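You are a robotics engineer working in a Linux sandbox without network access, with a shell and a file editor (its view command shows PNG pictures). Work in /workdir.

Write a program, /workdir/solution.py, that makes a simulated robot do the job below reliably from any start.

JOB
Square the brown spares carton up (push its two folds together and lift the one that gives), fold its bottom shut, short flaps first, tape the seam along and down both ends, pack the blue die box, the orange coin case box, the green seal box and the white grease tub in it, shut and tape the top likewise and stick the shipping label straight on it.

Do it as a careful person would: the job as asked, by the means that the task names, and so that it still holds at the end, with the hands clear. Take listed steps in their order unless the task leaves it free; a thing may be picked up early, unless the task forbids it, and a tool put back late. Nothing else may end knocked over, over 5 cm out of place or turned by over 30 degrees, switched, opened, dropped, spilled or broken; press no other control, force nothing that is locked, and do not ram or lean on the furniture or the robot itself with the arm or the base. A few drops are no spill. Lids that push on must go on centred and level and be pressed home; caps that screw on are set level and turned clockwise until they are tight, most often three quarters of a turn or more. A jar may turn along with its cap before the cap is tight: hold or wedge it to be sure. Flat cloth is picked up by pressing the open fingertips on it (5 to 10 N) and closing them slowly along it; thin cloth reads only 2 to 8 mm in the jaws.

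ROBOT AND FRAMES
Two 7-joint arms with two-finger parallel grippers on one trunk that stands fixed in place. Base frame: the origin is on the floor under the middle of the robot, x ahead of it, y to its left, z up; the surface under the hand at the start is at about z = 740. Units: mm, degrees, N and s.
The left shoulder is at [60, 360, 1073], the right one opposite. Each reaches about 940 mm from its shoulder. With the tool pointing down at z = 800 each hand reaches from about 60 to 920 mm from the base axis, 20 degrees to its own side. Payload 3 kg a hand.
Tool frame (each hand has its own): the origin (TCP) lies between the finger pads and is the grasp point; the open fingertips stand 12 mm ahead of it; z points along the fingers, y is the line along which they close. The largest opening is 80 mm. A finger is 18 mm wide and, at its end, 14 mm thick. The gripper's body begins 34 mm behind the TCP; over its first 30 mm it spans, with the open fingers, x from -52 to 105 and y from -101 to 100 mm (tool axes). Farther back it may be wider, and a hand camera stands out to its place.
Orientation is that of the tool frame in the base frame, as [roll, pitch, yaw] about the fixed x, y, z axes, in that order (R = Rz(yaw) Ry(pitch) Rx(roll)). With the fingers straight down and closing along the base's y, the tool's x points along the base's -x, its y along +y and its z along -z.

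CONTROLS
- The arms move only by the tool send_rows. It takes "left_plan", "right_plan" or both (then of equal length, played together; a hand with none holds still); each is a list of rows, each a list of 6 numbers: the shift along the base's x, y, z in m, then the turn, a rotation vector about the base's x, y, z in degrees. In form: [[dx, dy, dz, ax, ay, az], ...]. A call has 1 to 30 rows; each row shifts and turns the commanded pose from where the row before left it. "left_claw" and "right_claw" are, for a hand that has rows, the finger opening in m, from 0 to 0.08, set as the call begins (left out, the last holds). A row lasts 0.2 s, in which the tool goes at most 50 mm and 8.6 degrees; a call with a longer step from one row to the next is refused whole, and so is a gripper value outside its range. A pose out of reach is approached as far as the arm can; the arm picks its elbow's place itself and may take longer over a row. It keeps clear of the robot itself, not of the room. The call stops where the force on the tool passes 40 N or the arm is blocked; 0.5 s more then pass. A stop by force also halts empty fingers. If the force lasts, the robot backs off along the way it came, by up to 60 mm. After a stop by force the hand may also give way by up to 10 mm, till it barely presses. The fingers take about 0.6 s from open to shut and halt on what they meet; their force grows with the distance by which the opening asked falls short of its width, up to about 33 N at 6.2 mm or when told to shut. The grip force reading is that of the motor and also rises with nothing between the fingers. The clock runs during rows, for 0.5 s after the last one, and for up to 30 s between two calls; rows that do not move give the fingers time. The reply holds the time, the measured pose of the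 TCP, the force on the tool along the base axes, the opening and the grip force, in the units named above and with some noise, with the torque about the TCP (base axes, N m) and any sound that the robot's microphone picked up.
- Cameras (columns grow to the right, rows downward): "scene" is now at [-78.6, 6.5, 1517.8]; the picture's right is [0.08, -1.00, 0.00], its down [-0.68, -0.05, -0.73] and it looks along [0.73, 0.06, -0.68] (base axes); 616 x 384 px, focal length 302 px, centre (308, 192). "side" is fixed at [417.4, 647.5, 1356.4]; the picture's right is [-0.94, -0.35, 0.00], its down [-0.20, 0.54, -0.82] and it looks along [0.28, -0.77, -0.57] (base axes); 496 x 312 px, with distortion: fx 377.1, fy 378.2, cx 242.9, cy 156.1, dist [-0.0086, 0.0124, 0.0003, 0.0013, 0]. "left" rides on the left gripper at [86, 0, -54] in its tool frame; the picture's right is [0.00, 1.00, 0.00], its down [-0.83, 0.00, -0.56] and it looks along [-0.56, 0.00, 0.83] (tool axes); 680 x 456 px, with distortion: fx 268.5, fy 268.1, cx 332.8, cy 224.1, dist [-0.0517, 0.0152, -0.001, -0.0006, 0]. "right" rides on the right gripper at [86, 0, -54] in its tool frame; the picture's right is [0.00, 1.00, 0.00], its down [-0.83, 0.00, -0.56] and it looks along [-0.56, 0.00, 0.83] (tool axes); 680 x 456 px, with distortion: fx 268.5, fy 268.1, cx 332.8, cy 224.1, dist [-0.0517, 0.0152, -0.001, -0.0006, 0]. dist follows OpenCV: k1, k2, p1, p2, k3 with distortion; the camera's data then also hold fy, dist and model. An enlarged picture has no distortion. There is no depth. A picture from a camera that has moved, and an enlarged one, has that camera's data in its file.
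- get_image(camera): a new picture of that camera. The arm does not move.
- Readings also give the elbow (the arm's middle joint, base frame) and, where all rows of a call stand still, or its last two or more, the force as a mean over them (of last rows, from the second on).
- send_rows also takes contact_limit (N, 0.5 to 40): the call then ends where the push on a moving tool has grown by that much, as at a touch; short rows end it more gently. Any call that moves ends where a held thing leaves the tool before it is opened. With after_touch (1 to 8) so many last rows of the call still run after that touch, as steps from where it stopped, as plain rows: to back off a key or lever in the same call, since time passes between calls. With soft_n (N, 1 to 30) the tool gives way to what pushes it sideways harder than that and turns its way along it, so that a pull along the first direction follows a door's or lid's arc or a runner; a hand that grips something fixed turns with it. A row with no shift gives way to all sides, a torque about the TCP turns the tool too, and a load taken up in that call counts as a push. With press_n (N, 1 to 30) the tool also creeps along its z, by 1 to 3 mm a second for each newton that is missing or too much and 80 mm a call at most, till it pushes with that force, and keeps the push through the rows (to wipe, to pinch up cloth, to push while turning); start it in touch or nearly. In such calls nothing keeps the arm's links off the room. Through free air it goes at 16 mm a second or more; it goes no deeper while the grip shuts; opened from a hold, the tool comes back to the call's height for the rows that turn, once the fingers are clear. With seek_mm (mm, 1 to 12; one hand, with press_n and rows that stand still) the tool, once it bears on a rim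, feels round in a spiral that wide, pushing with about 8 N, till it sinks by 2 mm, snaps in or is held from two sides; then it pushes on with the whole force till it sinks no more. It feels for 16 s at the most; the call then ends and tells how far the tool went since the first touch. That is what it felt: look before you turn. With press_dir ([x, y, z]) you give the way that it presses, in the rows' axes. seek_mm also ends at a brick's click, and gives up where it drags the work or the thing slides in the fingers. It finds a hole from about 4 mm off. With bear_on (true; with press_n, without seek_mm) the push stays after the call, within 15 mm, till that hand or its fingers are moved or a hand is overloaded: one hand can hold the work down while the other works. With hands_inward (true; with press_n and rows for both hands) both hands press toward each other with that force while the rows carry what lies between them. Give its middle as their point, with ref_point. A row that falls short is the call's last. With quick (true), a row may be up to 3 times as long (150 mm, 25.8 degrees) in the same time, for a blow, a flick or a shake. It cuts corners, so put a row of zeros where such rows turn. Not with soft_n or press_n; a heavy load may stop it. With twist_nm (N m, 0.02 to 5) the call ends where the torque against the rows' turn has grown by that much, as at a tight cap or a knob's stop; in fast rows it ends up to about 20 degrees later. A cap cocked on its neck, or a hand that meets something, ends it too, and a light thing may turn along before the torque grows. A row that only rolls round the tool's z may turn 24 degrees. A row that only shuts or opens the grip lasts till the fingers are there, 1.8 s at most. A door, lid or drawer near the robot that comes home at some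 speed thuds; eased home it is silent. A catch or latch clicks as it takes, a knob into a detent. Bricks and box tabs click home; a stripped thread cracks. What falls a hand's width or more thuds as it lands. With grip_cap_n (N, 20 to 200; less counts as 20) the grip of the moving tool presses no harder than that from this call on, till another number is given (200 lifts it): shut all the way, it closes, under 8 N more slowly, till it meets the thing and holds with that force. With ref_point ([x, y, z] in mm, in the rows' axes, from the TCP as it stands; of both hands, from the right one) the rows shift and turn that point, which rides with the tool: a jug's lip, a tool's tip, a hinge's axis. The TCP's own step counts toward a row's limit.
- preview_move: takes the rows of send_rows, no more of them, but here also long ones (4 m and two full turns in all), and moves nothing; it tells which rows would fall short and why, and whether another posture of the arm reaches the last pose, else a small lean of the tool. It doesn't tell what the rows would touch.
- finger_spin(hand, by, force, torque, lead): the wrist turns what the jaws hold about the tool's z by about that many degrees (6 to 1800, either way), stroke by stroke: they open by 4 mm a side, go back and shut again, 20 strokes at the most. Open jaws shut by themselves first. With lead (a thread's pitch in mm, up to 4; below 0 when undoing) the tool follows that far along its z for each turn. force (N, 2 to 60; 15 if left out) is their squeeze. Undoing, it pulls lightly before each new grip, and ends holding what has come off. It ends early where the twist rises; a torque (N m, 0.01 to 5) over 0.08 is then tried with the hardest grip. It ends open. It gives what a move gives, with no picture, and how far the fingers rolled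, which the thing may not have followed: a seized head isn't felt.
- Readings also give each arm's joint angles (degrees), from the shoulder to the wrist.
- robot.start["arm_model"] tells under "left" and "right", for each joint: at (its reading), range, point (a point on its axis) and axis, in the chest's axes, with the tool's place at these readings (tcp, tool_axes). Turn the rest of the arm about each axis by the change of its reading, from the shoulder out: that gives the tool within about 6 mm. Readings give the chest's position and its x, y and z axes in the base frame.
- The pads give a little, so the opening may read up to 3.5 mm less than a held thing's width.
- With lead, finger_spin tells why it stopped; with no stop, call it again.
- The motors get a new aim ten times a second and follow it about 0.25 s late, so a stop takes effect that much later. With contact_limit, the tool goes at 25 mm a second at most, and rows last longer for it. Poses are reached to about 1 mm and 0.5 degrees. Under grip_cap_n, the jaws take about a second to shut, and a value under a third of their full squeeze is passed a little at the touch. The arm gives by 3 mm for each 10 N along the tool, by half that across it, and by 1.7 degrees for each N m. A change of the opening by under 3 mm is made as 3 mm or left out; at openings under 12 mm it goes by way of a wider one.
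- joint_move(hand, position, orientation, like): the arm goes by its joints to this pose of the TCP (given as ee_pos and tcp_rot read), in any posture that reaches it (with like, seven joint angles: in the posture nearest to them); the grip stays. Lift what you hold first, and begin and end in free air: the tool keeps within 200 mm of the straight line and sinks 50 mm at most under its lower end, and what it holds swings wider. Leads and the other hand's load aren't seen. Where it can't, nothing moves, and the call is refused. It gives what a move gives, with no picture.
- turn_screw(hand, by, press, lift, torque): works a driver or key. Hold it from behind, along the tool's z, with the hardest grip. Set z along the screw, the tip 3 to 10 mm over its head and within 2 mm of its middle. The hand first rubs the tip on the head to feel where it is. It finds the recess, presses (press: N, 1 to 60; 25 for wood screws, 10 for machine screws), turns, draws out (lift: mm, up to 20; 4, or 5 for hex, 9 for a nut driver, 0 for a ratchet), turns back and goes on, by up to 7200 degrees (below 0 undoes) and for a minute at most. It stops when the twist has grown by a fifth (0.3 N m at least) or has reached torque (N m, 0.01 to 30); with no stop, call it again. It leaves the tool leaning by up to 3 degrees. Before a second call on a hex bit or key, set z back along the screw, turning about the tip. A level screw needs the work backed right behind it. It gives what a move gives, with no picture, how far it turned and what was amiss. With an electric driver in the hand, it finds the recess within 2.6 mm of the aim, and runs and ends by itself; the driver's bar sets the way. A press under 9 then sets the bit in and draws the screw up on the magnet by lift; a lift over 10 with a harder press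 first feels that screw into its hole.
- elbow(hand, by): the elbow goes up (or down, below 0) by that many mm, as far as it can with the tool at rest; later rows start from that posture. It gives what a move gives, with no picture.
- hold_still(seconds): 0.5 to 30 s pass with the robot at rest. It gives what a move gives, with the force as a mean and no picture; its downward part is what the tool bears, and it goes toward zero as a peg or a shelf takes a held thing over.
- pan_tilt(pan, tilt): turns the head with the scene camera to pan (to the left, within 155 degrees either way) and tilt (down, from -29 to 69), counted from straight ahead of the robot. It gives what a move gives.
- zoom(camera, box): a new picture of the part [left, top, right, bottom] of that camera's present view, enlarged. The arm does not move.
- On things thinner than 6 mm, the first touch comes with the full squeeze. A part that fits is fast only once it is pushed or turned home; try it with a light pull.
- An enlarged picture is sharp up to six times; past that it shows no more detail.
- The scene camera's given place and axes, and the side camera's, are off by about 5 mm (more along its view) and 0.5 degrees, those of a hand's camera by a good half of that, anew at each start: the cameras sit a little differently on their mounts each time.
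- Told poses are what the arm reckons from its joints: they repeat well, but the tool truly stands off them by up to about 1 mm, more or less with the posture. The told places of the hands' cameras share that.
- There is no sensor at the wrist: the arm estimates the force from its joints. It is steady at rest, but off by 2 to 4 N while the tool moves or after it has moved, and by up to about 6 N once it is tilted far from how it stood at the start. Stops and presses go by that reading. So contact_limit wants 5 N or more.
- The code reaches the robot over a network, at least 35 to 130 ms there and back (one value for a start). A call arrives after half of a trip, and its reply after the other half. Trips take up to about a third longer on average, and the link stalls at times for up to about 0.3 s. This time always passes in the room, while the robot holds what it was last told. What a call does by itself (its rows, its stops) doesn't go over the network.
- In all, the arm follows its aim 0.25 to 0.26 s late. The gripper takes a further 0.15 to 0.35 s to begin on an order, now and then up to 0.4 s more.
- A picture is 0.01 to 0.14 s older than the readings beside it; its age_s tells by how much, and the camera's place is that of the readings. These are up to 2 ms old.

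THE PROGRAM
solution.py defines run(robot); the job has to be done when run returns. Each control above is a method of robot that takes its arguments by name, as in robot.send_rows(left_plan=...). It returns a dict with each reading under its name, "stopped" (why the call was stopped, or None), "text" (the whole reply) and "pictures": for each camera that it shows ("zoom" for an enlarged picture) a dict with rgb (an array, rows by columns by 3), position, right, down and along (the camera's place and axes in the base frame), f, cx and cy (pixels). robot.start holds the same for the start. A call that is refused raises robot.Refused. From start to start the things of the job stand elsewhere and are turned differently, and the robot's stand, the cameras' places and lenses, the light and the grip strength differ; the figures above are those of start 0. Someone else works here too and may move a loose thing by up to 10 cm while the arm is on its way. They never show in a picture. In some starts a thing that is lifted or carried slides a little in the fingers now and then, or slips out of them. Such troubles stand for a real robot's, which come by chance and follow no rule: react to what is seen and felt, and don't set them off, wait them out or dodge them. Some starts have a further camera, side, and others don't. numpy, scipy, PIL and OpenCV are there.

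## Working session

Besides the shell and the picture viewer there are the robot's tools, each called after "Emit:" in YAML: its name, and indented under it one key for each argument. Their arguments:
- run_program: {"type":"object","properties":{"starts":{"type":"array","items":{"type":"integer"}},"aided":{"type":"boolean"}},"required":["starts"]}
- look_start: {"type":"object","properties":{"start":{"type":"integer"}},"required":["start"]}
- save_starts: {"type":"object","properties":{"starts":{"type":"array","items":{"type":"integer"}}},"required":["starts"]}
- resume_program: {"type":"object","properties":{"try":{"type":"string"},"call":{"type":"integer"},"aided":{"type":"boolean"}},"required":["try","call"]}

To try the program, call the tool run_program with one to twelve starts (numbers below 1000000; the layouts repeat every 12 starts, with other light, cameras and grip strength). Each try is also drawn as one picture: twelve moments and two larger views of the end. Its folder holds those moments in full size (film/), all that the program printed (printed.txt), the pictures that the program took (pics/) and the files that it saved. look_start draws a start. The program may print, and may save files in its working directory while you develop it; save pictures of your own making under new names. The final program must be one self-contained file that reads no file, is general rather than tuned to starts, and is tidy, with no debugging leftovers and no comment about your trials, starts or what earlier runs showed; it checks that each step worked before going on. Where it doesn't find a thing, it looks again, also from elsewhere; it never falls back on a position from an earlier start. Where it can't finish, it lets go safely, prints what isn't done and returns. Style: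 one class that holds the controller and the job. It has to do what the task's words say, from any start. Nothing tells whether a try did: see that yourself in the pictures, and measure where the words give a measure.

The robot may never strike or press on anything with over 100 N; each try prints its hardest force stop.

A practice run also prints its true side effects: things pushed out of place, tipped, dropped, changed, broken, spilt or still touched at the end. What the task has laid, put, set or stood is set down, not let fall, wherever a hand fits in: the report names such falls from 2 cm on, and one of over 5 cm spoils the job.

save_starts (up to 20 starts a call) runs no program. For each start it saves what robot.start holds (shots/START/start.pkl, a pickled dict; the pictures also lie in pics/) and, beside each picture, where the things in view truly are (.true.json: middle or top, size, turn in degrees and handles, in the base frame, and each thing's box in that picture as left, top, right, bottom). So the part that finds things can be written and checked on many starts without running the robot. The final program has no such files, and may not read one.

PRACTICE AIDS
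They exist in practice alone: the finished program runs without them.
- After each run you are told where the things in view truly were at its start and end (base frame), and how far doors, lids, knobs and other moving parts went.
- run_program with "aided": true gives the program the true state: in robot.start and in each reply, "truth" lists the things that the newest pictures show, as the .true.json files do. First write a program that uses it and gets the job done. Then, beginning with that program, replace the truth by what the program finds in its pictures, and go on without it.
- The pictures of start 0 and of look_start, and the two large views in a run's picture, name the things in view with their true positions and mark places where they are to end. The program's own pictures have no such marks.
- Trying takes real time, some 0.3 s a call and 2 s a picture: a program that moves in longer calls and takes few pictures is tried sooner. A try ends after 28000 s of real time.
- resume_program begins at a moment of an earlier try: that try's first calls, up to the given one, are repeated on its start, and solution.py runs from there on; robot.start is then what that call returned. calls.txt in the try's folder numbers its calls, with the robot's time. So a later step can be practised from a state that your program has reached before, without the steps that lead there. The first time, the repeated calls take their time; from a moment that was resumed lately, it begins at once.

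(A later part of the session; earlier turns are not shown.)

View /tmp/m.png

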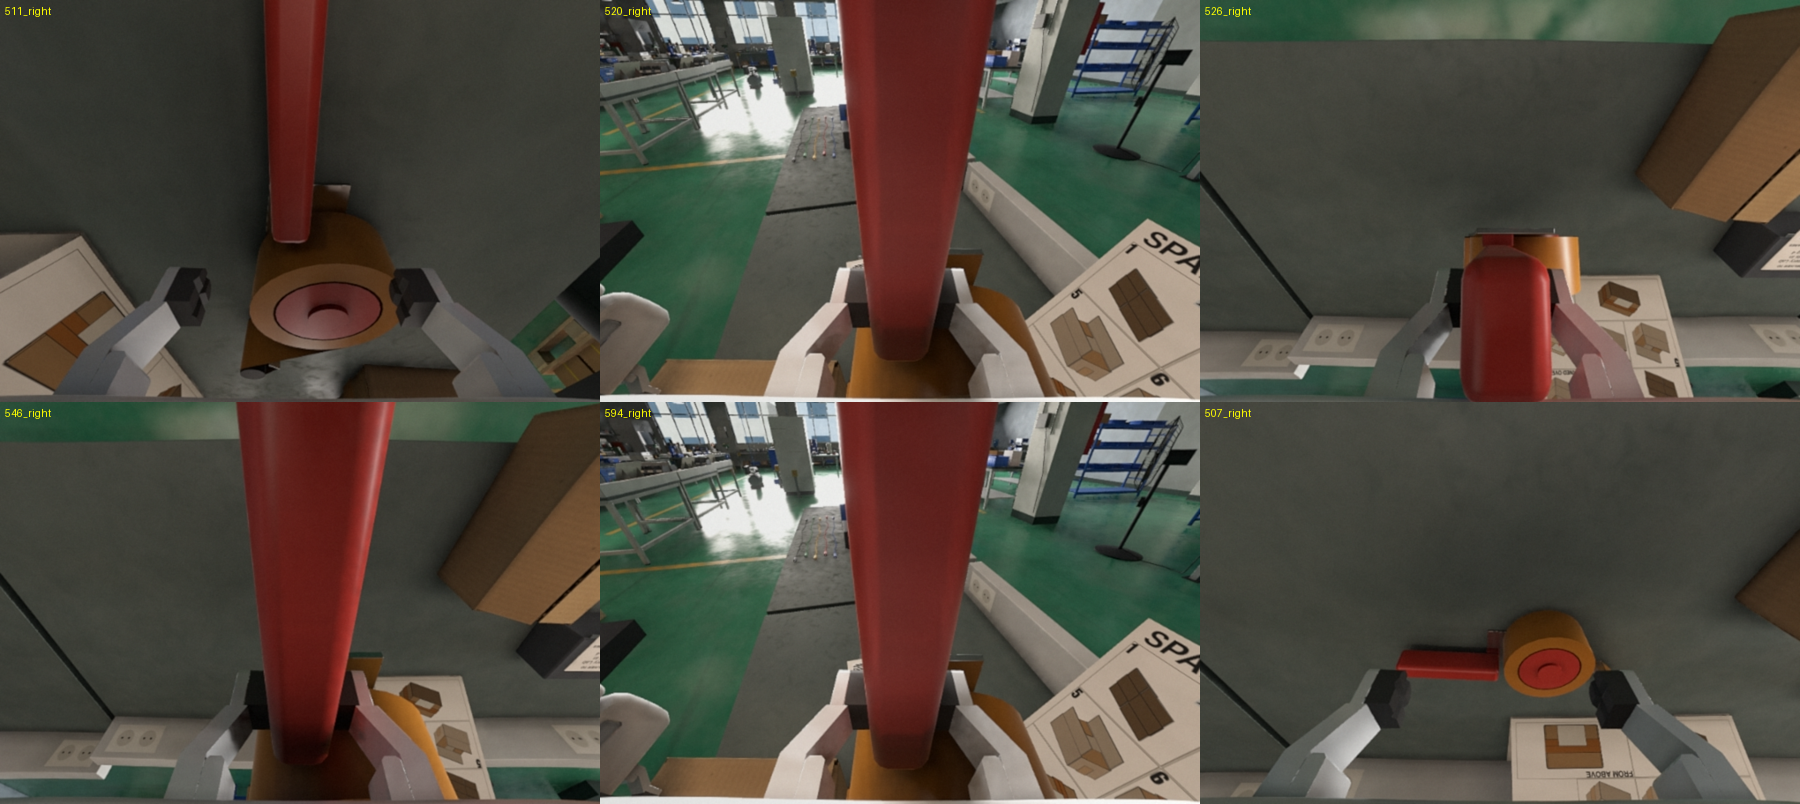

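```bash
cd /workdir; v2/final; cp solution.py /tmp/final_098.py; python3 dev/dry.py 2>/dev/null | tail -2; cmp solution.py /tmp/final_098.py; grep -n "self.last\|say(\|truth\|open(" solution.py; diff /tmp/final_095.py solution.py
```

```text
 1819 12341 98589 ../solution.py
tape the top 177
stick the label on 196
222c222
<     parts = block((-73 - GUN_HANDLE, -63), (-37, -16), (-16, 16)), drum(0, 0, 53, (-25, 25)), drum(104, -59.5, 12, (-25, 25))
---
>     parts = block((-73 - GUN_HANDLE, -63), (-37, -16), (-16, 16)), drum(0, 0, 53, (-25, 25))
506c506
<         if abs((found[0] - found[1])[1]) > 6 or np.abs(offset).max() > 15:
---
>         if abs((found[0] - found[1])[1]) > 6 or (np.abs(offset) > (20, 20, 34)).any():
909c909
<         for flipped, materials, shape in ((False, ['red'], GUN), (True, ['red', 'tape'], FLIPPED_GUN)):
---
>         for flipped, materials, shape, least in ((False, ['red'], GUN, 0.7), (True, ['red', 'tape'], FLIPPED_GUN, 0.6)):
912c912
<             if grade > 0.6:
---
>             if grade > least:
920c920
<         return (vec(x, y, TABLE + 88), wrap(yaw)) if grade > 0.65 else None
---
>         return (vec(x, y, TABLE + 88), wrap(yaw)) if grade > 0.7 else None
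924,926c924,926
<         poses = [SimpleNamespace(point=point, camera=yaw + turned, tilt=tilt, roll=0)
<                  for tilt in (0, 12, -12, 24, -24) for turned in (180, 540, 0, 360)
<                  if self.reaches('right', point, yaw + turned, tilt, stretch=716)]
---
>         poses = [SimpleNamespace(point=point, camera=yaw + turned, tilt=tilt, roll=roll)
>                  for roll, tilt, turned in itertools.product((0, 12, -12, 20, -20), (0, 12, -12, 24, -24), (180, 540, 0, 360))
>                  if self.reaches('right', point, yaw + turned, tilt, roll, 716)]
928c928,930
<         self.hover_over_gun(poses[0], 60, 80)
---
>         pose = max(poses, key=lambda pose: self.has_room(None, point, pose.camera, pose.tilt, 80, pose.roll))
>         self.make_room_at(point)
>         self.hover_over_gun(pose, 60, 80)
931c933
<             point, rotation = self.aim['right']
---
>             rotation = tilted(pose.camera, pose.tilt)
962a965,969
>     def make_room_at(self, point, anyway=False):
>         """Takes the left hand away if it is near point."""
>         if anyway or np.linalg.norm((point - self.aim['left'][0])[:2]) < 260:
>             self.home('left')
> 
1026,1027c1033
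<             if self.gun_flipped or np.linalg.norm((point - self.aim['left'][0])[:2]) < 260:
<                 self.home('left')
---
>             self.make_room_at(point, self.gun_flipped)
```

Emit:
run_program:
  starts: [117,118,119,120,121,122,123,124,125,126,127,128]

```text
start 117: the program ran to its end; ended at 844 s after 360 calls; force stops 0; side effects: none; picture: runs/098_start117/film.png
truly, at the start (base frame, mm): brown spares carton middle [759.0, -205.0, 742.0], turned -120.0 degrees; blue die box middle [634.0, 34.0, 760.0], turned -90.0 degrees; brown spares carton inside top [720.0, -182.0, 818.0], turned -120.0 degrees; orange coin case box middle [723.0, 166.0, 757.0], turned 104.0 degrees; green seal box middle [621.0, 201.0, 752.0], turned 89.0 degrees; white grease tub middle [714.0, 0.0, 759.0], turned -78.0 degrees; shipping label middle [844.0, 47.0, 815.0], turned -56.0 degrees; brown spares carton back bottom flap middle [606.0, -289.0, 751.0], turned to 0.0 degrees (shut 90.0, open 0.0); brown spares carton right bottom flap middle [592.0, -322.0, 744.0], turned to -0.0 degrees (shut 90.0, open 0.0); label feeder middle [865.0, 61.0, 777.0], turned -56.0 degrees; brown spares carton back wall middle [683.0, -334.0, 751.0], turned to 178.0 degrees (shut 90.0, open 0.0); brown spares carton front bottom flap middle [682.0, -160.0, 742.0], turned to 0.0 degrees (shut 90.0, open 0.0); brown spares carton right wall middle [665.0, -365.0, 744.0], turned to 2.0 degrees (shut 90.0, open 0.0); brown spares carton left bottom flap middle [703.0, -132.0, 748.0], turned to 0.0 degrees (shut 90.0, open 0.0)
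truly, at the end (base frame, mm): brown spares carton middle [619.0, -292.0, 792.0], turned 169.0 degrees; blue die box middle [624.0, -261.0, 765.0], turned -11.0 degrees; brown spares carton inside top [633.0, -217.0, 748.0], turned 169.0 degrees; orange coin case box middle [635.0, -197.0, 761.0], turned 78.0 degrees; green seal box middle [635.0, -194.0, 791.0], turned 78.0 degrees; white grease tub middle [624.0, -263.0, 804.0], turned 164.0 degrees; shipping label middle [633.0, -180.0, 845.0], turned -99.0 degrees; brown spares carton front top flap middle [626.0, -254.0, 843.0], turned to 90.2 degrees (shut 90.0, open 0.0); brown spares carton right top flap middle [558.0, -200.0, 839.0], turned to 89.9 degrees (shut 90.0, open 0.0); brown spares carton left top flap middle [702.0, -231.0, 838.0], turned to 91.4 degrees (shut 90.0, open 0.0); brown spares carton back top flap middle [634.0, -177.0, 843.0], turned to 90.2 degrees (shut 90.0, open 0.0); brown spares carton right wall middle [520.0, -195.0, 792.0], turned to 87.5 degrees (shut 90.0, open 0.0); brown spares carton front bottom flap middle [626.0, -254.0, 742.0], turned to 90.0 degrees (shut 90.0, open 0.0); red tape gun middle [802.0, -512.0, 769.0], turned 23.0 degrees; brown spares carton left wall middle [740.0, -237.0, 792.0], turned to 87.5 degrees (shut 90.0, open 0.0); brown spares carton right bottom flap middle [558.0, -200.0, 745.0], turned to 89.7 degrees (shut 90.0, open 0.0)
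truly, parts that move: brown spares carton back bottom flap turns from 90 (shut) to 0 (open) degrees: 0 at the start, 0 to 90.3 on the way, 90 at the end; brown spares carton right bottom flap turns from 90 (shut) to 0 (open) degrees: -0 at the start, -0 to 158.5 on the way, 89.7 at the end; brown spares carton back wall turns from 90 (shut) to 0 (open) degrees: 178 at the start, 46.3 to 178 on the way, 92.5 at the end; brown spares carton front bottom flap turns from 90 (shut) to 0 (open) degrees: 0 at the start, 0 to 90.3 on the way, 90 at the end; brown spares carton right wall turns from 90 (shut) to 0 (open) degrees: 2 at the start, 2 to 133.7 on the way, 87.5 at the end; brown spares carton left bottom flap turns from 90 (shut) to 0 (open) degrees: 0 at the start, 0 to 150.6 on the way, 89.7 at the end; brown spares carton right top flap turns from 90 (shut) to 0 (open) degrees: -0 at the start, -0 to 152.1 on the way, 89.9 at the end; brown spares carton back top flap turns from 90 (shut) to 0 (open) degrees: 0 at the start, -127.6 to 90.3 on the way, 90.2 at the end

start 118: the program ran to its end; ended at 1031 s after 443 calls; force stops 0; side effects: none; picture: runs/098_start118/film.png
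truly, at the start (base frame, mm): brown spares carton middle [695.0, -227.0, 742.0], turned -97.0 degrees; blue die box middle [727.0, 30.0, 760.0], turned -90.0 degrees; brown spares carton inside top [650.0, -221.0, 818.0], turned -97.0 degrees; orange coin case box middle [689.0, 180.0, 757.0], turned -11.0 degrees; green seal box middle [884.0, 160.0, 752.0], turned -2.0 degrees; white grease tub middle [891.0, -87.0, 759.0], turned 101.0 degrees; shipping label middle [855.0, 35.0, 815.0], turned -98.0 degrees; brown spares carton front bottom flap middle [606.0, -216.0, 742.0], turned to 0.0 degrees (shut 90.0, open 0.0); brown spares carton left bottom flap middle [615.0, -181.0, 748.0], turned to 0.0 degrees (shut 90.0, open 0.0); brown spares carton back bottom flap middle [588.0, -365.0, 751.0], turned to 0.0 degrees (shut 90.0, open 0.0); brown spares carton left wall middle [699.0, -192.0, 748.0], turned to 2.0 degrees (shut 90.0, open 0.0); brown spares carton back wall middle [676.0, -376.0, 751.0], turned to 178.0 degrees (shut 90.0, open 0.0); brown spares carton left top flap middle [783.0, -202.0, 748.0], turned to 0.0 degrees (shut 90.0, open 0.0); brown spares carton front top flap middle [783.0, -238.0, 742.0], turned to 0.0 degrees (shut 90.0, open 0.0); brown spares carton back top flap middle [764.0, -386.0, 751.0], turned to 0.0 degrees (shut 90.0, open 0.0); label feeder middle [880.0, 31.0, 777.0], turned -98.0 degrees
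truly, at the end (base frame, mm): brown spares carton middle [615.0, -290.0, 792.0], turned 168.0 degrees; blue die box middle [622.0, -259.0, 765.0], turned -12.0 degrees; brown spares carton inside top [631.0, -214.0, 748.0], turned 168.0 degrees; orange coin case box middle [632.0, -194.0, 761.0], turned 79.0 degrees; green seal box middle [635.0, -187.0, 791.0], turned 78.0 degrees; white grease tub middle [621.0, -257.0, 804.0], turned -92.0 degrees; shipping label middle [632.0, -181.0, 845.0], turned -101.0 degrees; brown spares carton front top flap middle [623.0, -252.0, 843.0], turned to 90.2 degrees (shut 90.0, open 0.0); brown spares carton right top flap middle [557.0, -197.0, 839.0], turned to 89.9 degrees (shut 90.0, open 0.0); brown spares carton left top flap middle [700.0, -231.0, 838.0], turned to 92.0 degrees (shut 90.0, open 0.0); brown spares carton back top flap middle [633.0, -175.0, 843.0], turned to 90.2 degrees (shut 90.0, open 0.0); brown spares carton right wall middle [519.0, -190.0, 792.0], turned to 87.5 degrees (shut 90.0, open 0.0); red tape gun middle [759.0, -593.0, 769.0], turned 18.0 degrees; brown spares carton front bottom flap middle [623.0, -252.0, 742.0], turned to 90.0 degrees (shut 90.0, open 0.0); brown spares carton left wall middle [738.0, -237.0, 792.0], turned to 87.5 degrees (shut 90.0, open 0.0)
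truly, parts that move: brown spares carton front bottom flap turns from 90 (shut) to 0 (open) degrees: 0 at the start, 0 to 90.3 on the way, 90 at the end; brown spares carton left bottom flap turns from 90 (shut) to 0 (open) degrees: 0 at the start, 0 to 149.9 on the way, 89.7 at the end; brown spares carton back bottom flap turns from 90 (shut) to 0 (open) degrees: 0 at the start, 0 to 90.3 on the way, 90 at the end; brown spares carton left wall turns from 90 (shut) to 0 (open) degrees: 2 at the start, 2 to 134 on the way, 87.5 at the end; brown spares carton back wall turns from 90 (shut) to 0 (open) degrees: 178 at the start, 46 to 178 on the way, 92.5 at the end; brown spares carton left top flap turns from 90 (shut) to 0 (open) degrees: 0 at the start, 0 to 157.1 on the way, 92 at the end; brown spares carton front top flap turns from 90 (shut) to 0 (open) degrees: 0 at the start, -131.3 to 90.3 on the way, 90.2 at the end; brown spares carton back top flap turns from 90 (shut) to 0 (open) degrees: 0 at the start, -133.2 to 90.3 on the way, 90.2 at the end
The seal box has slipped out of the hand.

start 119: the program ran to its end; ended at 824 s after 362 calls; force stops 0; side effects: none; picture: runs/098_start119/film.png
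truly, at the start (base frame, mm): brown spares carton middle [719.0, -156.0, 742.0], turned -82.0 degrees; blue die box middle [618.0, 262.0, 760.0], turned -143.0 degrees; brown spares carton inside top [674.0, -162.0, 818.0], turned -82.0 degrees; orange coin case box middle [718.0, 218.0, 757.0], turned -74.0 degrees; green seal box middle [616.0, 46.0, 752.0], turned -59.0 degrees; white grease tub middle [720.0, 54.0, 759.0], turned 172.0 degrees; shipping label middle [867.0, 69.0, 815.0], turned -63.0 degrees; brown spares carton back bottom flap middle [651.0, -317.0, 751.0], turned to 0.0 degrees (shut 90.0, open 0.0); brown spares carton front bottom flap middle [631.0, -168.0, 742.0], turned to 0.0 degrees (shut 90.0, open 0.0); brown spares carton left bottom flap middle [630.0, -133.0, 748.0], turned to 0.0 degrees (shut 90.0, open 0.0); brown spares carton back wall middle [739.0, -305.0, 751.0], turned to 178.0 degrees (shut 90.0, open 0.0); brown spares carton left wall middle [714.0, -121.0, 748.0], turned to 2.0 degrees (shut 90.0, open 0.0); brown spares carton back top flap middle [827.0, -293.0, 751.0], turned to 0.0 degrees (shut 90.0, open 0.0); brown spares carton front top flap middle [807.0, -144.0, 742.0], turned to 0.0 degrees (shut 90.0, open 0.0); brown spares carton left top flap middle [798.0, -110.0, 748.0], turned to 0.0 degrees (shut 90.0, open 0.0); red tape gun middle [800.0, -504.0, 769.0], turned 34.0 degrees
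truly, at the end (base frame, mm): brown spares carton middle [615.0, -288.0, 792.0], turned 167.0 degrees; blue die box middle [621.0, -256.0, 765.0], turned 167.0 degrees; orange coin case box middle [636.0, -191.0, 761.0], turned -104.0 degrees; green seal box middle [638.0, -186.0, 791.0], turned -104.0 degrees; white grease tub middle [622.0, -260.0, 804.0], turned 176.0 degrees; shipping label middle [633.0, -181.0, 845.0], turned -102.0 degrees; brown spares carton front top flap middle [623.0, -251.0, 843.0], turned to 90.2 degrees (shut 90.0, open 0.0); brown spares carton right top flap middle [557.0, -195.0, 839.0], turned to 89.9 degrees (shut 90.0, open 0.0); brown spares carton left top flap middle [700.0, -231.0, 838.0], turned to 91.8 degrees (shut 90.0, open 0.0); brown spares carton back top flap middle [635.0, -175.0, 843.0], turned to 90.2 degrees (shut 90.0, open 0.0); brown spares carton right wall middle [520.0, -187.0, 792.0], turned to 87.5 degrees (shut 90.0, open 0.0); red tape gun middle [802.0, -502.0, 769.0], turned 34.0 degrees; brown spares carton left wall middle [738.0, -238.0, 792.0], turned to 87.5 degrees (shut 90.0, open 0.0)
truly, parts that move: brown spares carton back bottom flap turns from 90 (shut) to 0 (open) degrees: 0 at the start, 0 to 90.4 on the way, 90 at the end; brown spares carton front bottom flap turns from 90 (shut) to 0 (open) degrees: 0 at the start, -0.1 to 90.3 on the way, 90 at the end; brown spares carton left bottom flap turns from 90 (shut) to 0 (open) degrees: 0 at the start, 0 to 151.4 on the way, 89.7 at the end; brown spares carton back wall turns from 90 (shut) to 0 (open) degrees: 178 at the start, 46.2 to 178 on the way, 92.5 at the end; brown spares carton left wall turns from 90 (shut) to 0 (open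) degrees: 2 at the start, 2 to 133.8 on the way, 87.5 at the end; brown spares carton back top flap turns from 90 (shut) to 0 (open) degrees: 0 at the start, -129.6 to 90.3 on the way, 90.2 at the end; brown spares carton front top flap turns from 90 (shut) to 0 (open) degrees: 0 at the start, -132 to 90.4 on the way, 90.2 at the end; brown spares carton left top flap turns from 90 (shut) to 0 (open) degrees: 0 at the start, 0 to 156.9 on the way, 91.8 at the end

start 120: the program ran to its end; ended at 1019 s after 457 calls; force stops 0; side effects: none; picture: runs/098_start120/film.png
truly, at the start (base frame, mm): brown spares carton middle [731.0, -161.0, 742.0], turned -105.0 degrees; blue die box middle [618.0, 131.0, 760.0], turned -73.0 degrees; brown spares carton inside top [688.0, -149.0, 818.0], turned -105.0 degrees; orange coin case box middle [624.0, 32.0, 757.0], turned -41.0 degrees; green seal box middle [724.0, 100.0, 752.0], turned -23.0 degrees; white grease tub middle [645.0, 223.0, 759.0], turned 169.0 degrees; shipping label middle [839.0, 260.0, 815.0], turned -95.0 degrees; brown spares carton back bottom flap middle [607.0, -283.0, 751.0], turned to 0.0 degrees (shut 90.0, open 0.0); brown spares carton right bottom flap middle [602.0, -318.0, 744.0], turned to -0.0 degrees (shut 90.0, open 0.0); brown spares carton back wall middle [693.0, -306.0, 751.0], turned to 178.0 degrees (shut 90.0, open 0.0); brown spares carton right wall middle [684.0, -340.0, 744.0], turned to 2.0 degrees (shut 90.0, open 0.0); label feeder middle [865.0, 257.0, 777.0], turned -95.0 degrees; brown spares carton front bottom flap middle [645.0, -138.0, 742.0], turned to 0.0 degrees (shut 90.0, open 0.0); brown spares carton back top flap middle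 [779.0, -328.0, 751.0], turned to 0.0 degrees (shut 90.0, open 0.0); brown spares carton right top flap middle [766.0, -361.0, 744.0], turned to -0.0 degrees (shut 90.0, open 0.0); brown spares carton left bottom flap middle [658.0, -105.0, 748.0], turned to 0.0 degrees (shut 90.0, open 0.0)
truly, at the end (base frame, mm): brown spares carton middle [628.0, -184.0, 792.0], turned 166.0 degrees; blue die box middle [635.0, -153.0, 765.0], turned -15.0 degrees; brown spares carton inside top [647.0, -109.0, 748.0], turned 166.0 degrees; orange coin case box middle [649.0, -88.0, 761.0], turned -105.0 degrees; green seal box middle [650.0, -86.0, 791.0], turned -104.0 degrees; white grease tub middle [634.0, -154.0, 804.0], turned 168.0 degrees; shipping label middle [651.0, -74.0, 845.0], turned -104.0 degrees; brown spares carton front top flap middle [638.0, -147.0, 843.0], turned to 90.2 degrees (shut 90.0, open 0.0); brown spares carton back top flap middle [651.0, -70.0, 843.0], turned to 90.2 degrees (shut 90.0, open 0.0); brown spares carton right top flap middle [573.0, -89.0, 839.0], turned to 89.9 degrees (shut 90.0, open 0.0); brown spares carton back wall middle [660.0, -33.0, 792.0], turned to 92.5 degrees (shut 90.0, open 0.0)
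truly, parts that move: brown spares carton back bottom flap turns from 90 (shut) to 0 (open) degrees: 0 at the start, 0 to 90.3 on the way, 90 at the end; brown spares carton right bottom flap turns from 90 (shut) to 0 (open) degrees: -0 at the start, -0 to 155.1 on the way, 89.7 at the end; brown spares carton back wall turns from 90 (shut) to 0 (open) degrees: 178 at the start, 46.7 to 178 on the way, 92.5 at the end; brown spares carton right wall turns from 90 (shut) to 0 (open) degrees: 2 at the start, 2 to 133.3 on the way, 87.5 at the end; brown spares carton front bottom flap turns from 90 (shut) to 0 (open) degrees: 0 at the start, -0.1 to 90.3 on the way, 90 at the end; brown spares carton back top flap turns from 90 (shut) to 0 (open) degrees: 0 at the start, -129.8 to 90.3 on the way, 90.2 at the end; brown spares carton right top flap turns from 90 (shut) to 0 (open) degrees: -0 at the start, -0 to 152.8 on the way, 89.9 at the end; brown spares carton left bottom flap turns from 90 (shut) to 0 (open) degrees: 0 at the start, 0 to 150.4 on the way, 89.7 at the end
The tape gun has slipped out of the hand.
The coin case box has slipped out of the hand.

start 121: the program ran to its end; ended at 921 s after 381 calls; force stops 0; side effects: none; picture: runs/098_start121/film.png
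truly, at the start (base frame, mm): blue die box middle [766.0, -56.0, 760.0], turned -111.0 degrees; brown spares carton inside top [737.0, -274.0, 818.0], turned -108.0 degrees; orange coin case box middle [800.0, 133.0, 757.0], turned 7.0 degrees; green seal box middle [689.0, 45.0, 752.0], turned 58.0 degrees; white grease tub middle [849.0, -109.0, 759.0], turned 0.0 degrees; shipping label middle [891.0, 54.0, 815.0], turned -94.0 degrees; brown spares carton back bottom flap middle [648.0, -402.0, 751.0], turned to 0.0 degrees (shut 90.0, open 0.0); brown spares carton right bottom flap middle [641.0, -437.0, 744.0], turned to -0.0 degrees (shut 90.0, open 0.0); brown spares carton back wall middle [732.0, -430.0, 751.0], turned to 178.0 degrees (shut 90.0, open 0.0); brown spares carton front bottom flap middle [695.0, -260.0, 742.0], turned to 0.0 degrees (shut 90.0, open 0.0); brown spares carton left bottom flap middle [710.0, -228.0, 748.0], turned to 0.0 degrees (shut 90.0, open 0.0); brown spares carton left wall middle [790.0, -255.0, 748.0], turned to 2.0 degrees (shut 90.0, open 0.0); brown spares carton back top flap middle [817.0, -458.0, 751.0], turned to 0.0 degrees (shut 90.0, open 0.0); brown spares carton front top flap middle [864.0, -316.0, 742.0], turned to 0.0 degrees (shut 90.0, open 0.0); brown spares carton left top flap middle [871.0, -281.0, 748.0], turned to 0.0 degrees (shut 90.0, open 0.0)
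truly, at the end (base frame, mm): brown spares carton middle [659.0, -288.0, 792.0], turned 167.0 degrees; blue die box middle [664.0, -258.0, 765.0], turned -13.0 degrees; brown spares carton inside top [676.0, -213.0, 748.0], turned 167.0 degrees; orange coin case box middle [677.0, -191.0, 761.0], turned 77.0 degrees; green seal box middle [678.0, -187.0, 791.0], turned 77.0 degrees; white grease tub middle [665.0, -255.0, 804.0], turned -103.0 degrees; shipping label middle [679.0, -177.0, 845.0], turned -101.0 degrees; brown spares carton front top flap middle [667.0, -251.0, 843.0], turned to 90.2 degrees (shut 90.0, open 0.0); brown spares carton right top flap middle [601.0, -195.0, 838.0], turned to 91.1 degrees (shut 90.0, open 0.0); brown spares carton left top flap middle [744.0, -230.0, 839.0], turned to 90.3 degrees (shut 90.0, open 0.0); brown spares carton right wall middle [563.0, -188.0, 792.0], turned to 87.5 degrees (shut 90.0, open 0.0); brown spares carton back top flap middle [678.0, -174.0, 843.0], turned to 90.2 degrees (shut 90.0, open 0.0); brown spares carton front bottom flap middle [667.0, -251.0, 742.0], turned to 90.0 degrees (shut 90.0, open 0.0)
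truly, parts that move: brown spares carton back bottom flap turns from 90 (shut) to 0 (open) degrees: 0 at the start, 0 to 90.4 on the way, 90 at the end; brown spares carton right bottom flap turns from 90 (shut) to 0 (open) degrees: -0 at the start, -0 to 156.8 on the way, 89.7 at the end; brown spares carton back wall turns from 90 (shut) to 0 (open) degrees: 178 at the start, 46.1 to 178 on the way, 92.5 at the end; brown spares carton front bottom flap turns from 90 (shut) to 0 (open) degrees: 0 at the start, -0.1 to 90.3 on the way, 90 at the end; brown spares carton left bottom flap turns from 90 (shut) to 0 (open) degrees: 0 at the start, 0 to 151.6 on the way, 89.7 at the end; brown spares carton left wall turns from 90 (shut) to 0 (open) degrees: 2 at the start, 2 to 133.9 on the way, 87.5 at the end; brown spares carton back top flap turns from 90 (shut) to 0 (open) degrees: 0 at the start, -131 to 90.3 on the way, 90.2 at the end; brown spares carton front top flap turns from 90 (shut) to 0 (open) degrees: 0 at the start, -130.8 to 90.3 on the way, 90.2 at the end

start 122: the program ran to its end; ended at 875 s after 375 calls; force stops 0; side effects: none; picture: runs/098_start122/film.png
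truly, at the start (base frame, mm): brown spares carton middle [744.0, -262.0, 742.0], turned -77.0 degrees; blue die box middle [649.0, 120.0, 760.0], turned 111.0 degrees; brown spares carton inside top [701.0, -272.0, 818.0], turned -77.0 degrees; orange coin case box middle [741.0, 237.0, 757.0], turned 103.0 degrees; green seal box middle [744.0, -64.0, 752.0], turned -52.0 degrees; white grease tub middle [729.0, 45.0, 759.0], turned -98.0 degrees; shipping label middle [870.0, 94.0, 815.0], turned -67.0 degrees; brown spares carton front bottom flap middle [658.0, -282.0, 742.0], turned to 0.0 degrees (shut 90.0, open 0.0); brown spares carton back bottom flap middle [691.0, -428.0, 751.0], turned to 0.0 degrees (shut 90.0, open 0.0); brown spares carton left bottom flap middle [654.0, -247.0, 748.0], turned to 0.0 degrees (shut 90.0, open 0.0); brown spares carton back wall middle [777.0, -408.0, 751.0], turned to 178.0 degrees (shut 90.0, open 0.0); brown spares carton left wall middle [737.0, -228.0, 748.0], turned to 2.0 degrees (shut 90.0, open 0.0); label feeder middle [894.0, 105.0, 777.0], turned -67.0 degrees; brown spares carton left top flap middle [820.0, -209.0, 748.0], turned to 0.0 degrees (shut 90.0, open 0.0); brown spares carton front top flap middle [831.0, -243.0, 742.0], turned to 0.0 degrees (shut 90.0, open 0.0); brown spares carton back top flap middle [864.0, -389.0, 751.0], turned to 0.0 degrees (shut 90.0, open 0.0)
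truly, at the end (base frame, mm): brown spares carton middle [612.0, -290.0, 792.0], turned 168.0 degrees; blue die box middle [617.0, -258.0, 765.0], turned 168.0 degrees; brown spares carton inside top [627.0, -215.0, 748.0], turned 168.0 degrees; orange coin case box middle [628.0, -193.0, 761.0], turned 78.0 degrees; green seal box middle [629.0, -188.0, 791.0], turned 78.0 degrees; white grease tub middle [618.0, -259.0, 804.0], turned -95.0 degrees; shipping label middle [626.0, -178.0, 845.0], turned -101.0 degrees; brown spares carton front top flap middle [619.0, -252.0, 843.0], turned to 90.2 degrees (shut 90.0, open 0.0); brown spares carton right top flap middle [552.0, -198.0, 839.0], turned to 89.9 degrees (shut 90.0, open 0.0); brown spares carton left top flap middle [696.0, -230.0, 839.0], turned to 90.5 degrees (shut 90.0, open 0.0); brown spares carton back top flap middle [629.0, -176.0, 843.0], turned to 90.2 degrees (shut 90.0, open 0.0); brown spares carton right wall middle [514.0, -192.0, 792.0], turned to 87.5 degrees (shut 90.0, open 0.0); brown spares carton front bottom flap middle [619.0, -252.0, 742.0], turned to 90.0 degrees (shut 90.0, open 0.0); brown spares carton left wall middle [734.0, -236.0, 792.0], turned to 87.5 degrees (shut 90.0, open 0.0)
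truly, parts that move: brown spares carton front bottom flap turns from 90 (shut) to 0 (open) degrees: 0 at the start, -0.1 to 90.3 on the way, 90 at the end; brown spares carton back bottom flap turns from 90 (shut) to 0 (open) degrees: 0 at the start, 0 to 90.3 on the way, 90 at the end; brown spares carton left bottom flap turns from 90 (shut) to 0 (open) degrees: 0 at the start, 0 to 147.1 on the way, 89.7 at the end; brown spares carton back wall turns from 90 (shut) to 0 (open) degrees: 178 at the start, 45.9 to 178 on the way, 92.5 at the end; brown spares carton left wall turns from 90 (shut) to 0 (open) degrees: 2 at the start, 2 to 134.1 on the way, 87.5 at the end; brown spares carton left top flap turns from 90 (shut) to 0 (open) degrees: 0 at the start, 0 to 154.6 on the way, 90.5 at the end; brown spares carton front top flap turns from 90 (shut) to 0 (open) degrees: 0 at the start, -130.8 to 90.3 on the way, 90.2 at the end; brown spares carton back top flap turns from 90 (shut) to 0 (open) degrees: 0 at the start, -129.6 to 90.3 on the way, 90.2 at the end
The tape gun has slipped out of the hand.

start 123: the program ran to its end; ended at 863 s after 368 calls; force stops 0; side effects: none; picture: runs/098_start123/film.png
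truly, at the start (base frame, mm): brown spares carton middle [774.0, -256.0, 742.0], turned -112.0 degrees; blue die box middle [672.0, 71.0, 760.0], turned 82.0 degrees; brown spares carton inside top [732.0, -239.0, 818.0], turned -112.0 degrees; orange coin case box middle [763.0, 204.0, 757.0], turned -12.0 degrees; green seal box middle [591.0, 237.0, 752.0], turned 98.0 degrees; white grease tub middle [649.0, -78.0, 759.0], turned 80.0 degrees; shipping label middle [856.0, -19.0, 815.0], turned -70.0 degrees; brown spares carton back bottom flap middle [636.0, -362.0, 751.0], turned to 0.0 degrees (shut 90.0, open 0.0); brown spares carton right bottom flap middle [627.0, -397.0, 744.0], turned to -0.0 degrees (shut 90.0, open 0.0); brown spares carton front bottom flap middle [691.0, -223.0, 742.0], turned to 0.0 degrees (shut 90.0, open 0.0); brown spares carton left bottom flap middle [708.0, -192.0, 748.0], turned to 0.0 degrees (shut 90.0, open 0.0); brown spares carton back wall middle [719.0, -395.0, 751.0], turned to 178.0 degrees (shut 90.0, open 0.0); brown spares carton left wall middle [787.0, -223.0, 748.0], turned to 2.0 degrees (shut 90.0, open 0.0); brown spares carton back top flap middle [801.0, -428.0, 751.0], turned to 0.0 degrees (shut 90.0, open 0.0); brown spares carton front top flap middle [856.0, -288.0, 742.0], turned to 0.0 degrees (shut 90.0, open 0.0); brown spares carton left top flap middle [866.0, -254.0, 748.0], turned to 0.0 degrees (shut 90.0, open 0.0)
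truly, at the end (base frame, mm): brown spares carton middle [612.0, -288.0, 792.0], turned 168.0 degrees; blue die box middle [618.0, -257.0, 765.0], turned -13.0 degrees; brown spares carton inside top [629.0, -213.0, 748.0], turned 168.0 degrees; orange coin case box middle [629.0, -192.0, 761.0], turned 78.0 degrees; green seal box middle [632.0, -188.0, 791.0], turned 78.0 degrees; shipping label middle [629.0, -176.0, 845.0], turned -102.0 degrees; brown spares carton front top flap middle [620.0, -251.0, 843.0], turned to 90.2 degrees (shut 90.0, open 0.0); brown spares carton right top flap middle [554.0, -195.0, 839.0], turned to 89.9 degrees (shut 90.0, open 0.0); brown spares carton left top flap middle [697.0, -230.0, 839.0], turned to 90.7 degrees (shut 90.0, open 0.0); brown spares carton back top flap middle [631.0, -174.0, 843.0], turned to 90.2 degrees (shut 90.0, open 0.0); brown spares carton right wall middle [516.0, -188.0, 792.0], turned to 87.5 degrees (shut 90.0, open 0.0); brown spares carton front bottom flap middle [620.0, -251.0, 742.0], turned to 90.0 degrees (shut 90.0, open 0.0); brown spares carton left wall middle [735.0, -236.0, 792.0], turned to 87.5 degrees (shut 90.0, open 0.0)
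truly, parts that move: brown spares carton back bottom flap turns from 90 (shut) to 0 (open) degrees: 0 at the start, 0 to 90.3 on the way, 90 at the end; brown spares carton right bottom flap turns from 90 (shut) to 0 (open) degrees: -0 at the start, -0 to 156 on the way, 89.7 at the end; brown spares carton front bottom flap turns from 90 (shut) to 0 (open) degrees: 0 at the start, -0.1 to 90.3 on the way, 90 at the end; brown spares carton left bottom flap turns from 90 (shut) to 0 (open) degrees: 0 at the start, 0 to 153 on the way, 89.7 at the end; brown spares carton back wall turns from 90 (shut) to 0 (open) degrees: 178 at the start, 46.5 to 178 on the way, 92.5 at the end; brown spares carton left wall turns from 90 (shut) to 0 (open) degrees: 2 at the start, 2 to 133.5 on the way, 87.5 at the end; brown spares carton back top flap turns from 90 (shut) to 0 (open) degrees: 0 at the start, -130 to 90.3 on the way, 90.2 at the end; brown spares carton front top flap turns from 90 (shut) to 0 (open) degrees: 0 at the start, -130.7 to 90.3 on the way, 90.2 at the end

start 124: the program ran to its end; ended at 1026 s after 436 calls; force stops 0; side effects: none; picture: runs/098_start124/film.png
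truly, at the start (base frame, mm): brown spares carton middle [740.0, -195.0, 742.0], turned -90.0 degrees; blue die box middle [602.0, -34.0, 760.0], turned -86.0 degrees; brown spares carton inside top [695.0, -195.0, 818.0], turned -90.0 degrees; orange coin case box middle [739.0, 206.0, 757.0], turned -27.0 degrees; green seal box middle [602.0, 131.0, 752.0], turned 76.0 degrees; white grease tub middle [848.0, -49.0, 759.0], turned -10.0 degrees; shipping label middle [845.0, 90.0, 815.0], turned -90.0 degrees; brown spares carton back bottom flap middle [651.0, -345.0, 751.0], turned to 0.0 degrees (shut 90.0, open 0.0); brown spares carton back wall middle [740.0, -345.0, 751.0], turned to 178.0 degrees (shut 90.0, open 0.0); brown spares carton front bottom flap middle [651.0, -195.0, 742.0], turned to 0.0 degrees (shut 90.0, open 0.0); brown spares carton left bottom flap middle [655.0, -160.0, 748.0], turned to 0.0 degrees (shut 90.0, open 0.0); label feeder middle [871.0, 90.0, 777.0], turned -90.0 degrees; brown spares carton left wall middle [740.0, -160.0, 748.0], turned to 2.0 degrees (shut 90.0, open 0.0); brown spares carton back top flap middle [829.0, -345.0, 751.0], turned to 0.0 degrees (shut 90.0, open 0.0); brown spares carton front top flap middle [829.0, -195.0, 742.0], turned to 0.0 degrees (shut 90.0, open 0.0); brown spares carton left top flap middle [825.0, -160.0, 748.0], turned to 0.0 degrees (shut 90.0, open 0.0)
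truly, at the end (base frame, mm): brown spares carton middle [615.0, -290.0, 792.0], turned 169.0 degrees; blue die box middle [620.0, -260.0, 765.0], turned -12.0 degrees; brown spares carton inside top [630.0, -215.0, 748.0], turned 169.0 degrees; orange coin case box middle [631.0, -194.0, 761.0], turned -101.0 degrees; green seal box middle [633.0, -190.0, 791.0], turned 79.0 degrees; white grease tub middle [621.0, -259.0, 804.0], turned -25.0 degrees; shipping label middle [630.0, -179.0, 845.0], turned -100.0 degrees; brown spares carton front top flap middle [622.0, -252.0, 843.0], turned to 90.2 degrees (shut 90.0, open 0.0); brown spares carton right top flap middle [555.0, -198.0, 839.0], turned to 89.9 degrees (shut 90.0, open 0.0); brown spares carton left top flap middle [699.0, -230.0, 838.0], turned to 91.4 degrees (shut 90.0, open 0.0); brown spares carton back top flap middle [631.0, -175.0, 843.0], turned to 90.2 degrees (shut 90.0, open 0.0); brown spares carton right wall middle [517.0, -192.0, 792.0], turned to 87.5 degrees (shut 90.0, open 0.0); red tape gun middle [760.0, -605.0, 769.0], turned 11.0 degrees; brown spares carton front bottom flap middle [622.0, -252.0, 742.0], turned to 90.0 degrees (shut 90.0, open 0.0); brown spares carton left wall middle [736.0, -236.0, 792.0], turned to 87.5 degrees (shut 90.0, open 0.0)
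truly, parts that move: brown spares carton back bottom flap turns from 90 (shut) to 0 (open) degrees: 0 at the start, 0 to 90.4 on the way, 90 at the end; brown spares carton back wall turns from 90 (shut) to 0 (open) degrees: 178 at the start, 46.1 to 178 on the way, 92.5 at the end; brown spares carton front bottom flap turns from 90 (shut) to 0 (open) degrees: 0 at the start, -0.4 to 90.3 on the way, 90 at the end; brown spares carton left bottom flap turns from 90 (shut) to 0 (open) degrees: 0 at the start, 0 to 151.2 on the way, 89.7 at the end; brown spares carton left wall turns from 90 (shut) to 0 (open) degrees: 2 at the start, 2 to 133.9 on the way, 87.5 at the end; brown spares carton back top flap turns from 90 (shut) to 0 (open) degrees: 0 at the start, -130.1 to 90.3 on the way, 90.2 at the end; brown spares carton front top flap turns from 90 (shut) to 0 (open) degrees: 0 at the start, -129.5 to 90.3 on the way, 90.2 at the end; brown spares carton left top flap turns from 90 (shut) to 0 (open) degrees: 0 at the start, 0 to 156.1 on the way, 91.4 at the end

start 125: the program ran to its end; ended at 958 s after 418 calls; force stops 0; side effects: none; picture: runs/098_start125/film.png
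truly, at the start (base frame, mm): brown spares carton middle [687.0, -273.0, 742.0], turned -91.0 degrees; blue die box middle [637.0, -22.0, 760.0], turned 30.0 degrees; brown spares carton inside top [643.0, -273.0, 818.0], turned -91.0 degrees; orange coin case box middle [785.0, 179.0, 757.0], turned -136.0 degrees; green seal box middle [742.0, 63.0, 752.0], turned 88.0 degrees; white grease tub middle [761.0, -83.0, 759.0], turned -122.0 degrees; shipping label middle [873.0, -28.0, 815.0], turned -108.0 degrees; brown spares carton left bottom flap middle [603.0, -237.0, 748.0], turned to 0.0 degrees (shut 90.0, open 0.0); brown spares carton front bottom flap middle [599.0, -272.0, 742.0], turned to 0.0 degrees (shut 90.0, open 0.0); brown spares carton back bottom flap middle [597.0, -422.0, 751.0], turned to 0.0 degrees (shut 90.0, open 0.0); brown spares carton left wall middle [688.0, -238.0, 748.0], turned to 2.0 degrees (shut 90.0, open 0.0); brown spares carton back wall middle [686.0, -423.0, 751.0], turned to 178.0 degrees (shut 90.0, open 0.0); brown spares carton left top flap middle [773.0, -239.0, 748.0], turned to 0.0 degrees (shut 90.0, open 0.0); brown spares carton front top flap middle [776.0, -274.0, 742.0], turned to 0.0 degrees (shut 90.0, open 0.0); brown spares carton back top flap middle [775.0, -424.0, 751.0], turned to 0.0 degrees (shut 90.0, open 0.0); label feeder middle [898.0, -36.0, 777.0], turned -108.0 degrees
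truly, at the end (base frame, mm): brown spares carton middle [612.0, -289.0, 792.0], turned 168.0 degrees; blue die box middle [617.0, -261.0, 763.0], turned -11.0 degrees; brown spares carton inside top [628.0, -213.0, 748.0], turned 168.0 degrees; orange coin case box middle [629.0, -193.0, 761.0], turned -102.0 degrees; green seal box middle [631.0, -189.0, 791.0], turned 79.0 degrees; white grease tub middle [617.0, -257.0, 802.0], turned -119.0 degrees; shipping label middle [628.0, -176.0, 845.0], turned -102.0 degrees; brown spares carton front top flap middle [620.0, -251.0, 843.0], turned to 90.2 degrees (shut 90.0, open 0.0); brown spares carton right top flap middle [553.0, -196.0, 839.0], turned to 89.9 degrees (shut 90.0, open 0.0); brown spares carton left top flap middle [697.0, -230.0, 839.0], turned to 90.0 degrees (shut 90.0, open 0.0); brown spares carton back top flap middle [630.0, -174.0, 843.0], turned to 90.2 degrees (shut 90.0, open 0.0); red tape gun middle [737.0, -608.0, 769.0], turned 12.0 degrees; brown spares carton right wall middle [516.0, -190.0, 792.0], turned to 87.5 degrees (shut 90.0, open 0.0); brown spares carton front bottom flap middle [620.0, -251.0, 742.0], turned to 90.0 degrees (shut 90.0, open 0.0); brown spares carton left wall middle [734.0, -236.0, 792.0], turned to 87.5 degrees (shut 90.0, open 0.0)
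truly, parts that move: brown spares carton left bottom flap turns from 90 (shut) to 0 (open) degrees: 0 at the start, 0 to 149.3 on the way, 89.7 at the end; brown spares carton front bottom flap turns from 90 (shut) to 0 (open) degrees: 0 at the start, -0.3 to 90.3 on the way, 90 at the end; brown spares carton back bottom flap turns from 90 (shut) to 0 (open) degrees: 0 at the start, 0 to 90.3 on the way, 90 at the end; brown spares carton left wall turns from 90 (shut) to 0 (open) degrees: 2 at the start, 2 to 134.1 on the way, 87.5 at the end; brown spares carton back wall turns from 90 (shut) to 0 (open) degrees: 178 at the start, 45.9 to 178 on the way, 92.5 at the end; brown spares carton left top flap turns from 90 (shut) to 0 (open) degrees: 0 at the start, 0 to 153.5 on the way, 90 at the end; brown spares carton front top flap turns from 90 (shut) to 0 (open) degrees: 0 at the start, -130.7 to 90.3 on the way, 90.2 at the end; brown spares carton back top flap turns from 90 (shut) to 0 (open) degrees: 0 at the start, -130.2 to 90.3 on the way, 90.2 at the end
The coin case box has slipped out of the hand.

start 126: the program ran to its end; ended at 901 s after 401 calls; force stops 0; side effects: none; picture: runs/098_start126/film.png
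truly, at the start (base frame, mm): brown spares carton middle [740.0, -195.0, 742.0], turned -90.0 degrees; blue die box middle [631.0, 43.0, 760.0], turned 98.0 degrees; brown spares carton inside top [695.0, -195.0, 818.0], turned -90.0 degrees; orange coin case box middle [756.0, 55.0, 757.0], turned -59.0 degrees; green seal box middle [618.0, 190.0, 752.0], turned 16.0 degrees; white grease tub middle [783.0, -30.0, 759.0], turned 105.0 degrees; shipping label middle [845.0, 90.0, 815.0], turned -90.0 degrees; brown spares carton back bottom flap middle [651.0, -345.0, 751.0], turned to 0.0 degrees (shut 90.0, open 0.0); brown spares carton front bottom flap middle [651.0, -195.0, 742.0], turned to 0.0 degrees (shut 90.0, open 0.0); brown spares carton back wall middle [740.0, -345.0, 751.0], turned to 178.0 degrees (shut 90.0, open 0.0); brown spares carton left bottom flap middle [655.0, -160.0, 748.0], turned to 0.0 degrees (shut 90.0, open 0.0); brown spares carton left wall middle [740.0, -160.0, 748.0], turned to 2.0 degrees (shut 90.0, open 0.0); brown spares carton back top flap middle [829.0, -345.0, 751.0], turned to 0.0 degrees (shut 90.0, open 0.0); brown spares carton front top flap middle [829.0, -195.0, 742.0], turned to 0.0 degrees (shut 90.0, open 0.0); brown spares carton left top flap middle [825.0, -160.0, 748.0], turned to 0.0 degrees (shut 90.0, open 0.0); red tape gun middle [754.0, -606.0, 769.0], turned 10.0 degrees
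truly, at the end (base frame, mm): brown spares carton middle [608.0, -288.0, 792.0], turned 167.0 degrees; blue die box middle [615.0, -257.0, 765.0], turned 167.0 degrees; brown spares carton inside top [626.0, -214.0, 748.0], turned 167.0 degrees; orange coin case box middle [628.0, -192.0, 761.0], turned -103.0 degrees; green seal box middle [628.0, -191.0, 791.0], turned 78.0 degrees; white grease tub middle [615.0, -255.0, 804.0], turned 1.0 degrees; shipping label middle [628.0, -177.0, 845.0], turned -102.0 degrees; brown spares carton front top flap middle [617.0, -251.0, 843.0], turned to 90.2 degrees (shut 90.0, open 0.0); brown spares carton right top flap middle [551.0, -195.0, 839.0], turned to 89.9 degrees (shut 90.0, open 0.0); brown spares carton left top flap middle [694.0, -231.0, 839.0], turned to 90.3 degrees (shut 90.0, open 0.0); brown spares carton back top flap middle [628.0, -175.0, 843.0], turned to 90.2 degrees (shut 90.0, open 0.0); brown spares carton right wall middle [514.0, -187.0, 792.0], turned to 87.5 degrees (shut 90.0, open 0.0); red tape gun middle [756.0, -605.0, 769.0], turned 10.0 degrees; brown spares carton front bottom flap middle [617.0, -251.0, 742.0], turned to 90.0 degrees (shut 90.0, open 0.0); brown spares carton left wall middle [732.0, -238.0, 792.0], turned to 87.5 degrees (shut 90.0, open 0.0)
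truly, parts that move: brown spares carton back bottom flap turns from 90 (shut) to 0 (open) degrees: 0 at the start, 0 to 90.3 on the way, 90 at the end; brown spares carton front bottom flap turns from 90 (shut) to 0 (open) degrees: 0 at the start, 0 to 90.3 on the way, 90 at the end; brown spares carton back wall turns from 90 (shut) to 0 (open) degrees: 178 at the start, 45.9 to 178 on the way, 92.5 at the end; brown spares carton left bottom flap turns from 90 (shut) to 0 (open) degrees: 0 at the start, 0 to 150 on the way, 89.7 at the end; brown spares carton left wall turns from 90 (shut) to 0 (open) degrees: 2 at the start, 2 to 134.1 on the way, 87.5 at the end; brown spares carton back top flap turns from 90 (shut) to 0 (open) degrees: 0 at the start, -129.1 to 90.3 on the way, 90.2 at the end; brown spares carton front top flap turns from 90 (shut) to 0 (open) degrees: 0 at the start, -130.6 to 90.3 on the way, 90.2 at the end; brown spares carton left top flap turns from 90 (shut) to 0 (open) degrees: 0 at the start, 0 to 154.3 on the way, 90.3 at the end

start 127: the program ran to its end; ended at 925 s after 413 calls; force stops 0; side effects: none; picture: runs/098_start127/film.png
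truly, at the start (base frame, mm): brown spares carton middle [697.0, -229.0, 742.0], turned -100.0 degrees; blue die box middle [628.0, -48.0, 760.0], turned -16.0 degrees; brown spares carton inside top [654.0, -221.0, 818.0], turned -100.0 degrees; orange coin case box middle [638.0, 75.0, 757.0], turned -170.0 degrees; green seal box middle [721.0, 201.0, 752.0], turned 88.0 degrees; white grease tub middle [757.0, 55.0, 759.0], turned 48.0 degrees; shipping label middle [855.0, 32.0, 815.0], turned -87.0 degrees; brown spares carton back bottom flap middle [583.0, -361.0, 751.0], turned to 0.0 degrees (shut 90.0, open 0.0); brown spares carton front bottom flap middle [610.0, -214.0, 742.0], turned to 0.0 degrees (shut 90.0, open 0.0); brown spares carton right bottom flap middle [581.0, -396.0, 744.0], turned to -0.0 degrees (shut 90.0, open 0.0); brown spares carton left bottom flap middle [620.0, -180.0, 748.0], turned to 0.0 degrees (shut 90.0, open 0.0); brown spares carton back wall middle [671.0, -377.0, 751.0], turned to 178.0 degrees (shut 90.0, open 0.0); brown spares carton right wall middle [665.0, -412.0, 744.0], turned to 2.0 degrees (shut 90.0, open 0.0); brown spares carton left wall middle [704.0, -195.0, 748.0], turned to 2.0 degrees (shut 90.0, open 0.0)
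truly, at the end (base frame, mm): brown spares carton middle [614.0, -289.0, 792.0], turned 168.0 degrees; blue die box middle [620.0, -261.0, 765.0], turned -12.0 degrees; brown spares carton inside top [630.0, -214.0, 748.0], turned 168.0 degrees; orange coin case box middle [631.0, -195.0, 761.0], turned -102.0 degrees; green seal box middle [632.0, -190.0, 791.0], turned 79.0 degrees; white grease tub middle [620.0, -260.0, 804.0], turned 125.0 degrees; shipping label middle [631.0, -181.0, 845.0], turned -102.0 degrees; brown spares carton front top flap middle [622.0, -252.0, 843.0], turned to 90.2 degrees (shut 90.0, open 0.0); brown spares carton right top flap middle [555.0, -197.0, 839.0], turned to 89.9 degrees (shut 90.0, open 0.0); brown spares carton left top flap middle [699.0, -230.0, 838.0], turned to 91.0 degrees (shut 90.0, open 0.0); brown spares carton back top flap middle [632.0, -175.0, 843.0], turned to 90.2 degrees (shut 90.0, open 0.0); brown spares carton right wall middle [518.0, -190.0, 792.0], turned to 87.5 degrees (shut 90.0, open 0.0); brown spares carton front bottom flap middle [622.0, -252.0, 742.0], turned to 90.0 degrees (shut 90.0, open 0.0); red tape gun middle [781.0, -594.0, 769.0], turned 16.0 degrees; brown spares carton left wall middle [737.0, -236.0, 792.0], turned to 87.5 degrees (shut 90.0, open 0.0); brown spares carton right bottom flap middle [555.0, -197.0, 745.0], turned to 89.7 degrees (shut 90.0, open 0.0)
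truly, parts that move: brown spares carton back bottom flap turns from 90 (shut) to 0 (open) degrees: 0 at the start, 0 to 90.3 on the way, 90 at the end; brown spares carton front bottom flap turns from 90 (shut) to 0 (open) degrees: 0 at the start, -0.1 to 90.3 on the way, 90 at the end; brown spares carton right bottom flap turns from 90 (shut) to 0 (open) degrees: -0 at the start, -0 to 157.4 on the way, 89.7 at the end; brown spares carton left bottom flap turns from 90 (shut) to 0 (open) degrees: 0 at the start, 0 to 150.8 on the way, 89.7 at the end; brown spares carton back wall turns from 90 (shut) to 0 (open) degrees: 178 at the start, 46.4 to 178 on the way, 92.5 at the end; brown spares carton right wall turns from 90 (shut) to 0 (open) degrees: 2 at the start, 2 to 133.6 on the way, 87.5 at the end; brown spares carton left wall turns from 90 (shut) to 0 (open) degrees: 2 at the start, 2 to 133.6 on the way, 87.5 at the end; brown spares carton back top flap turns from 90 (shut) to 0 (open) degrees: 0 at the start, -128.4 to 90.3 on the way, 90.2 at the end
The tape gun has slipped out of the hand.
The die box has slipped out of the hand.

start 128: the program ran to its end; ended at 948 s after 415 calls; force stops 0; side effects: none; picture: runs/098_start128/film.png
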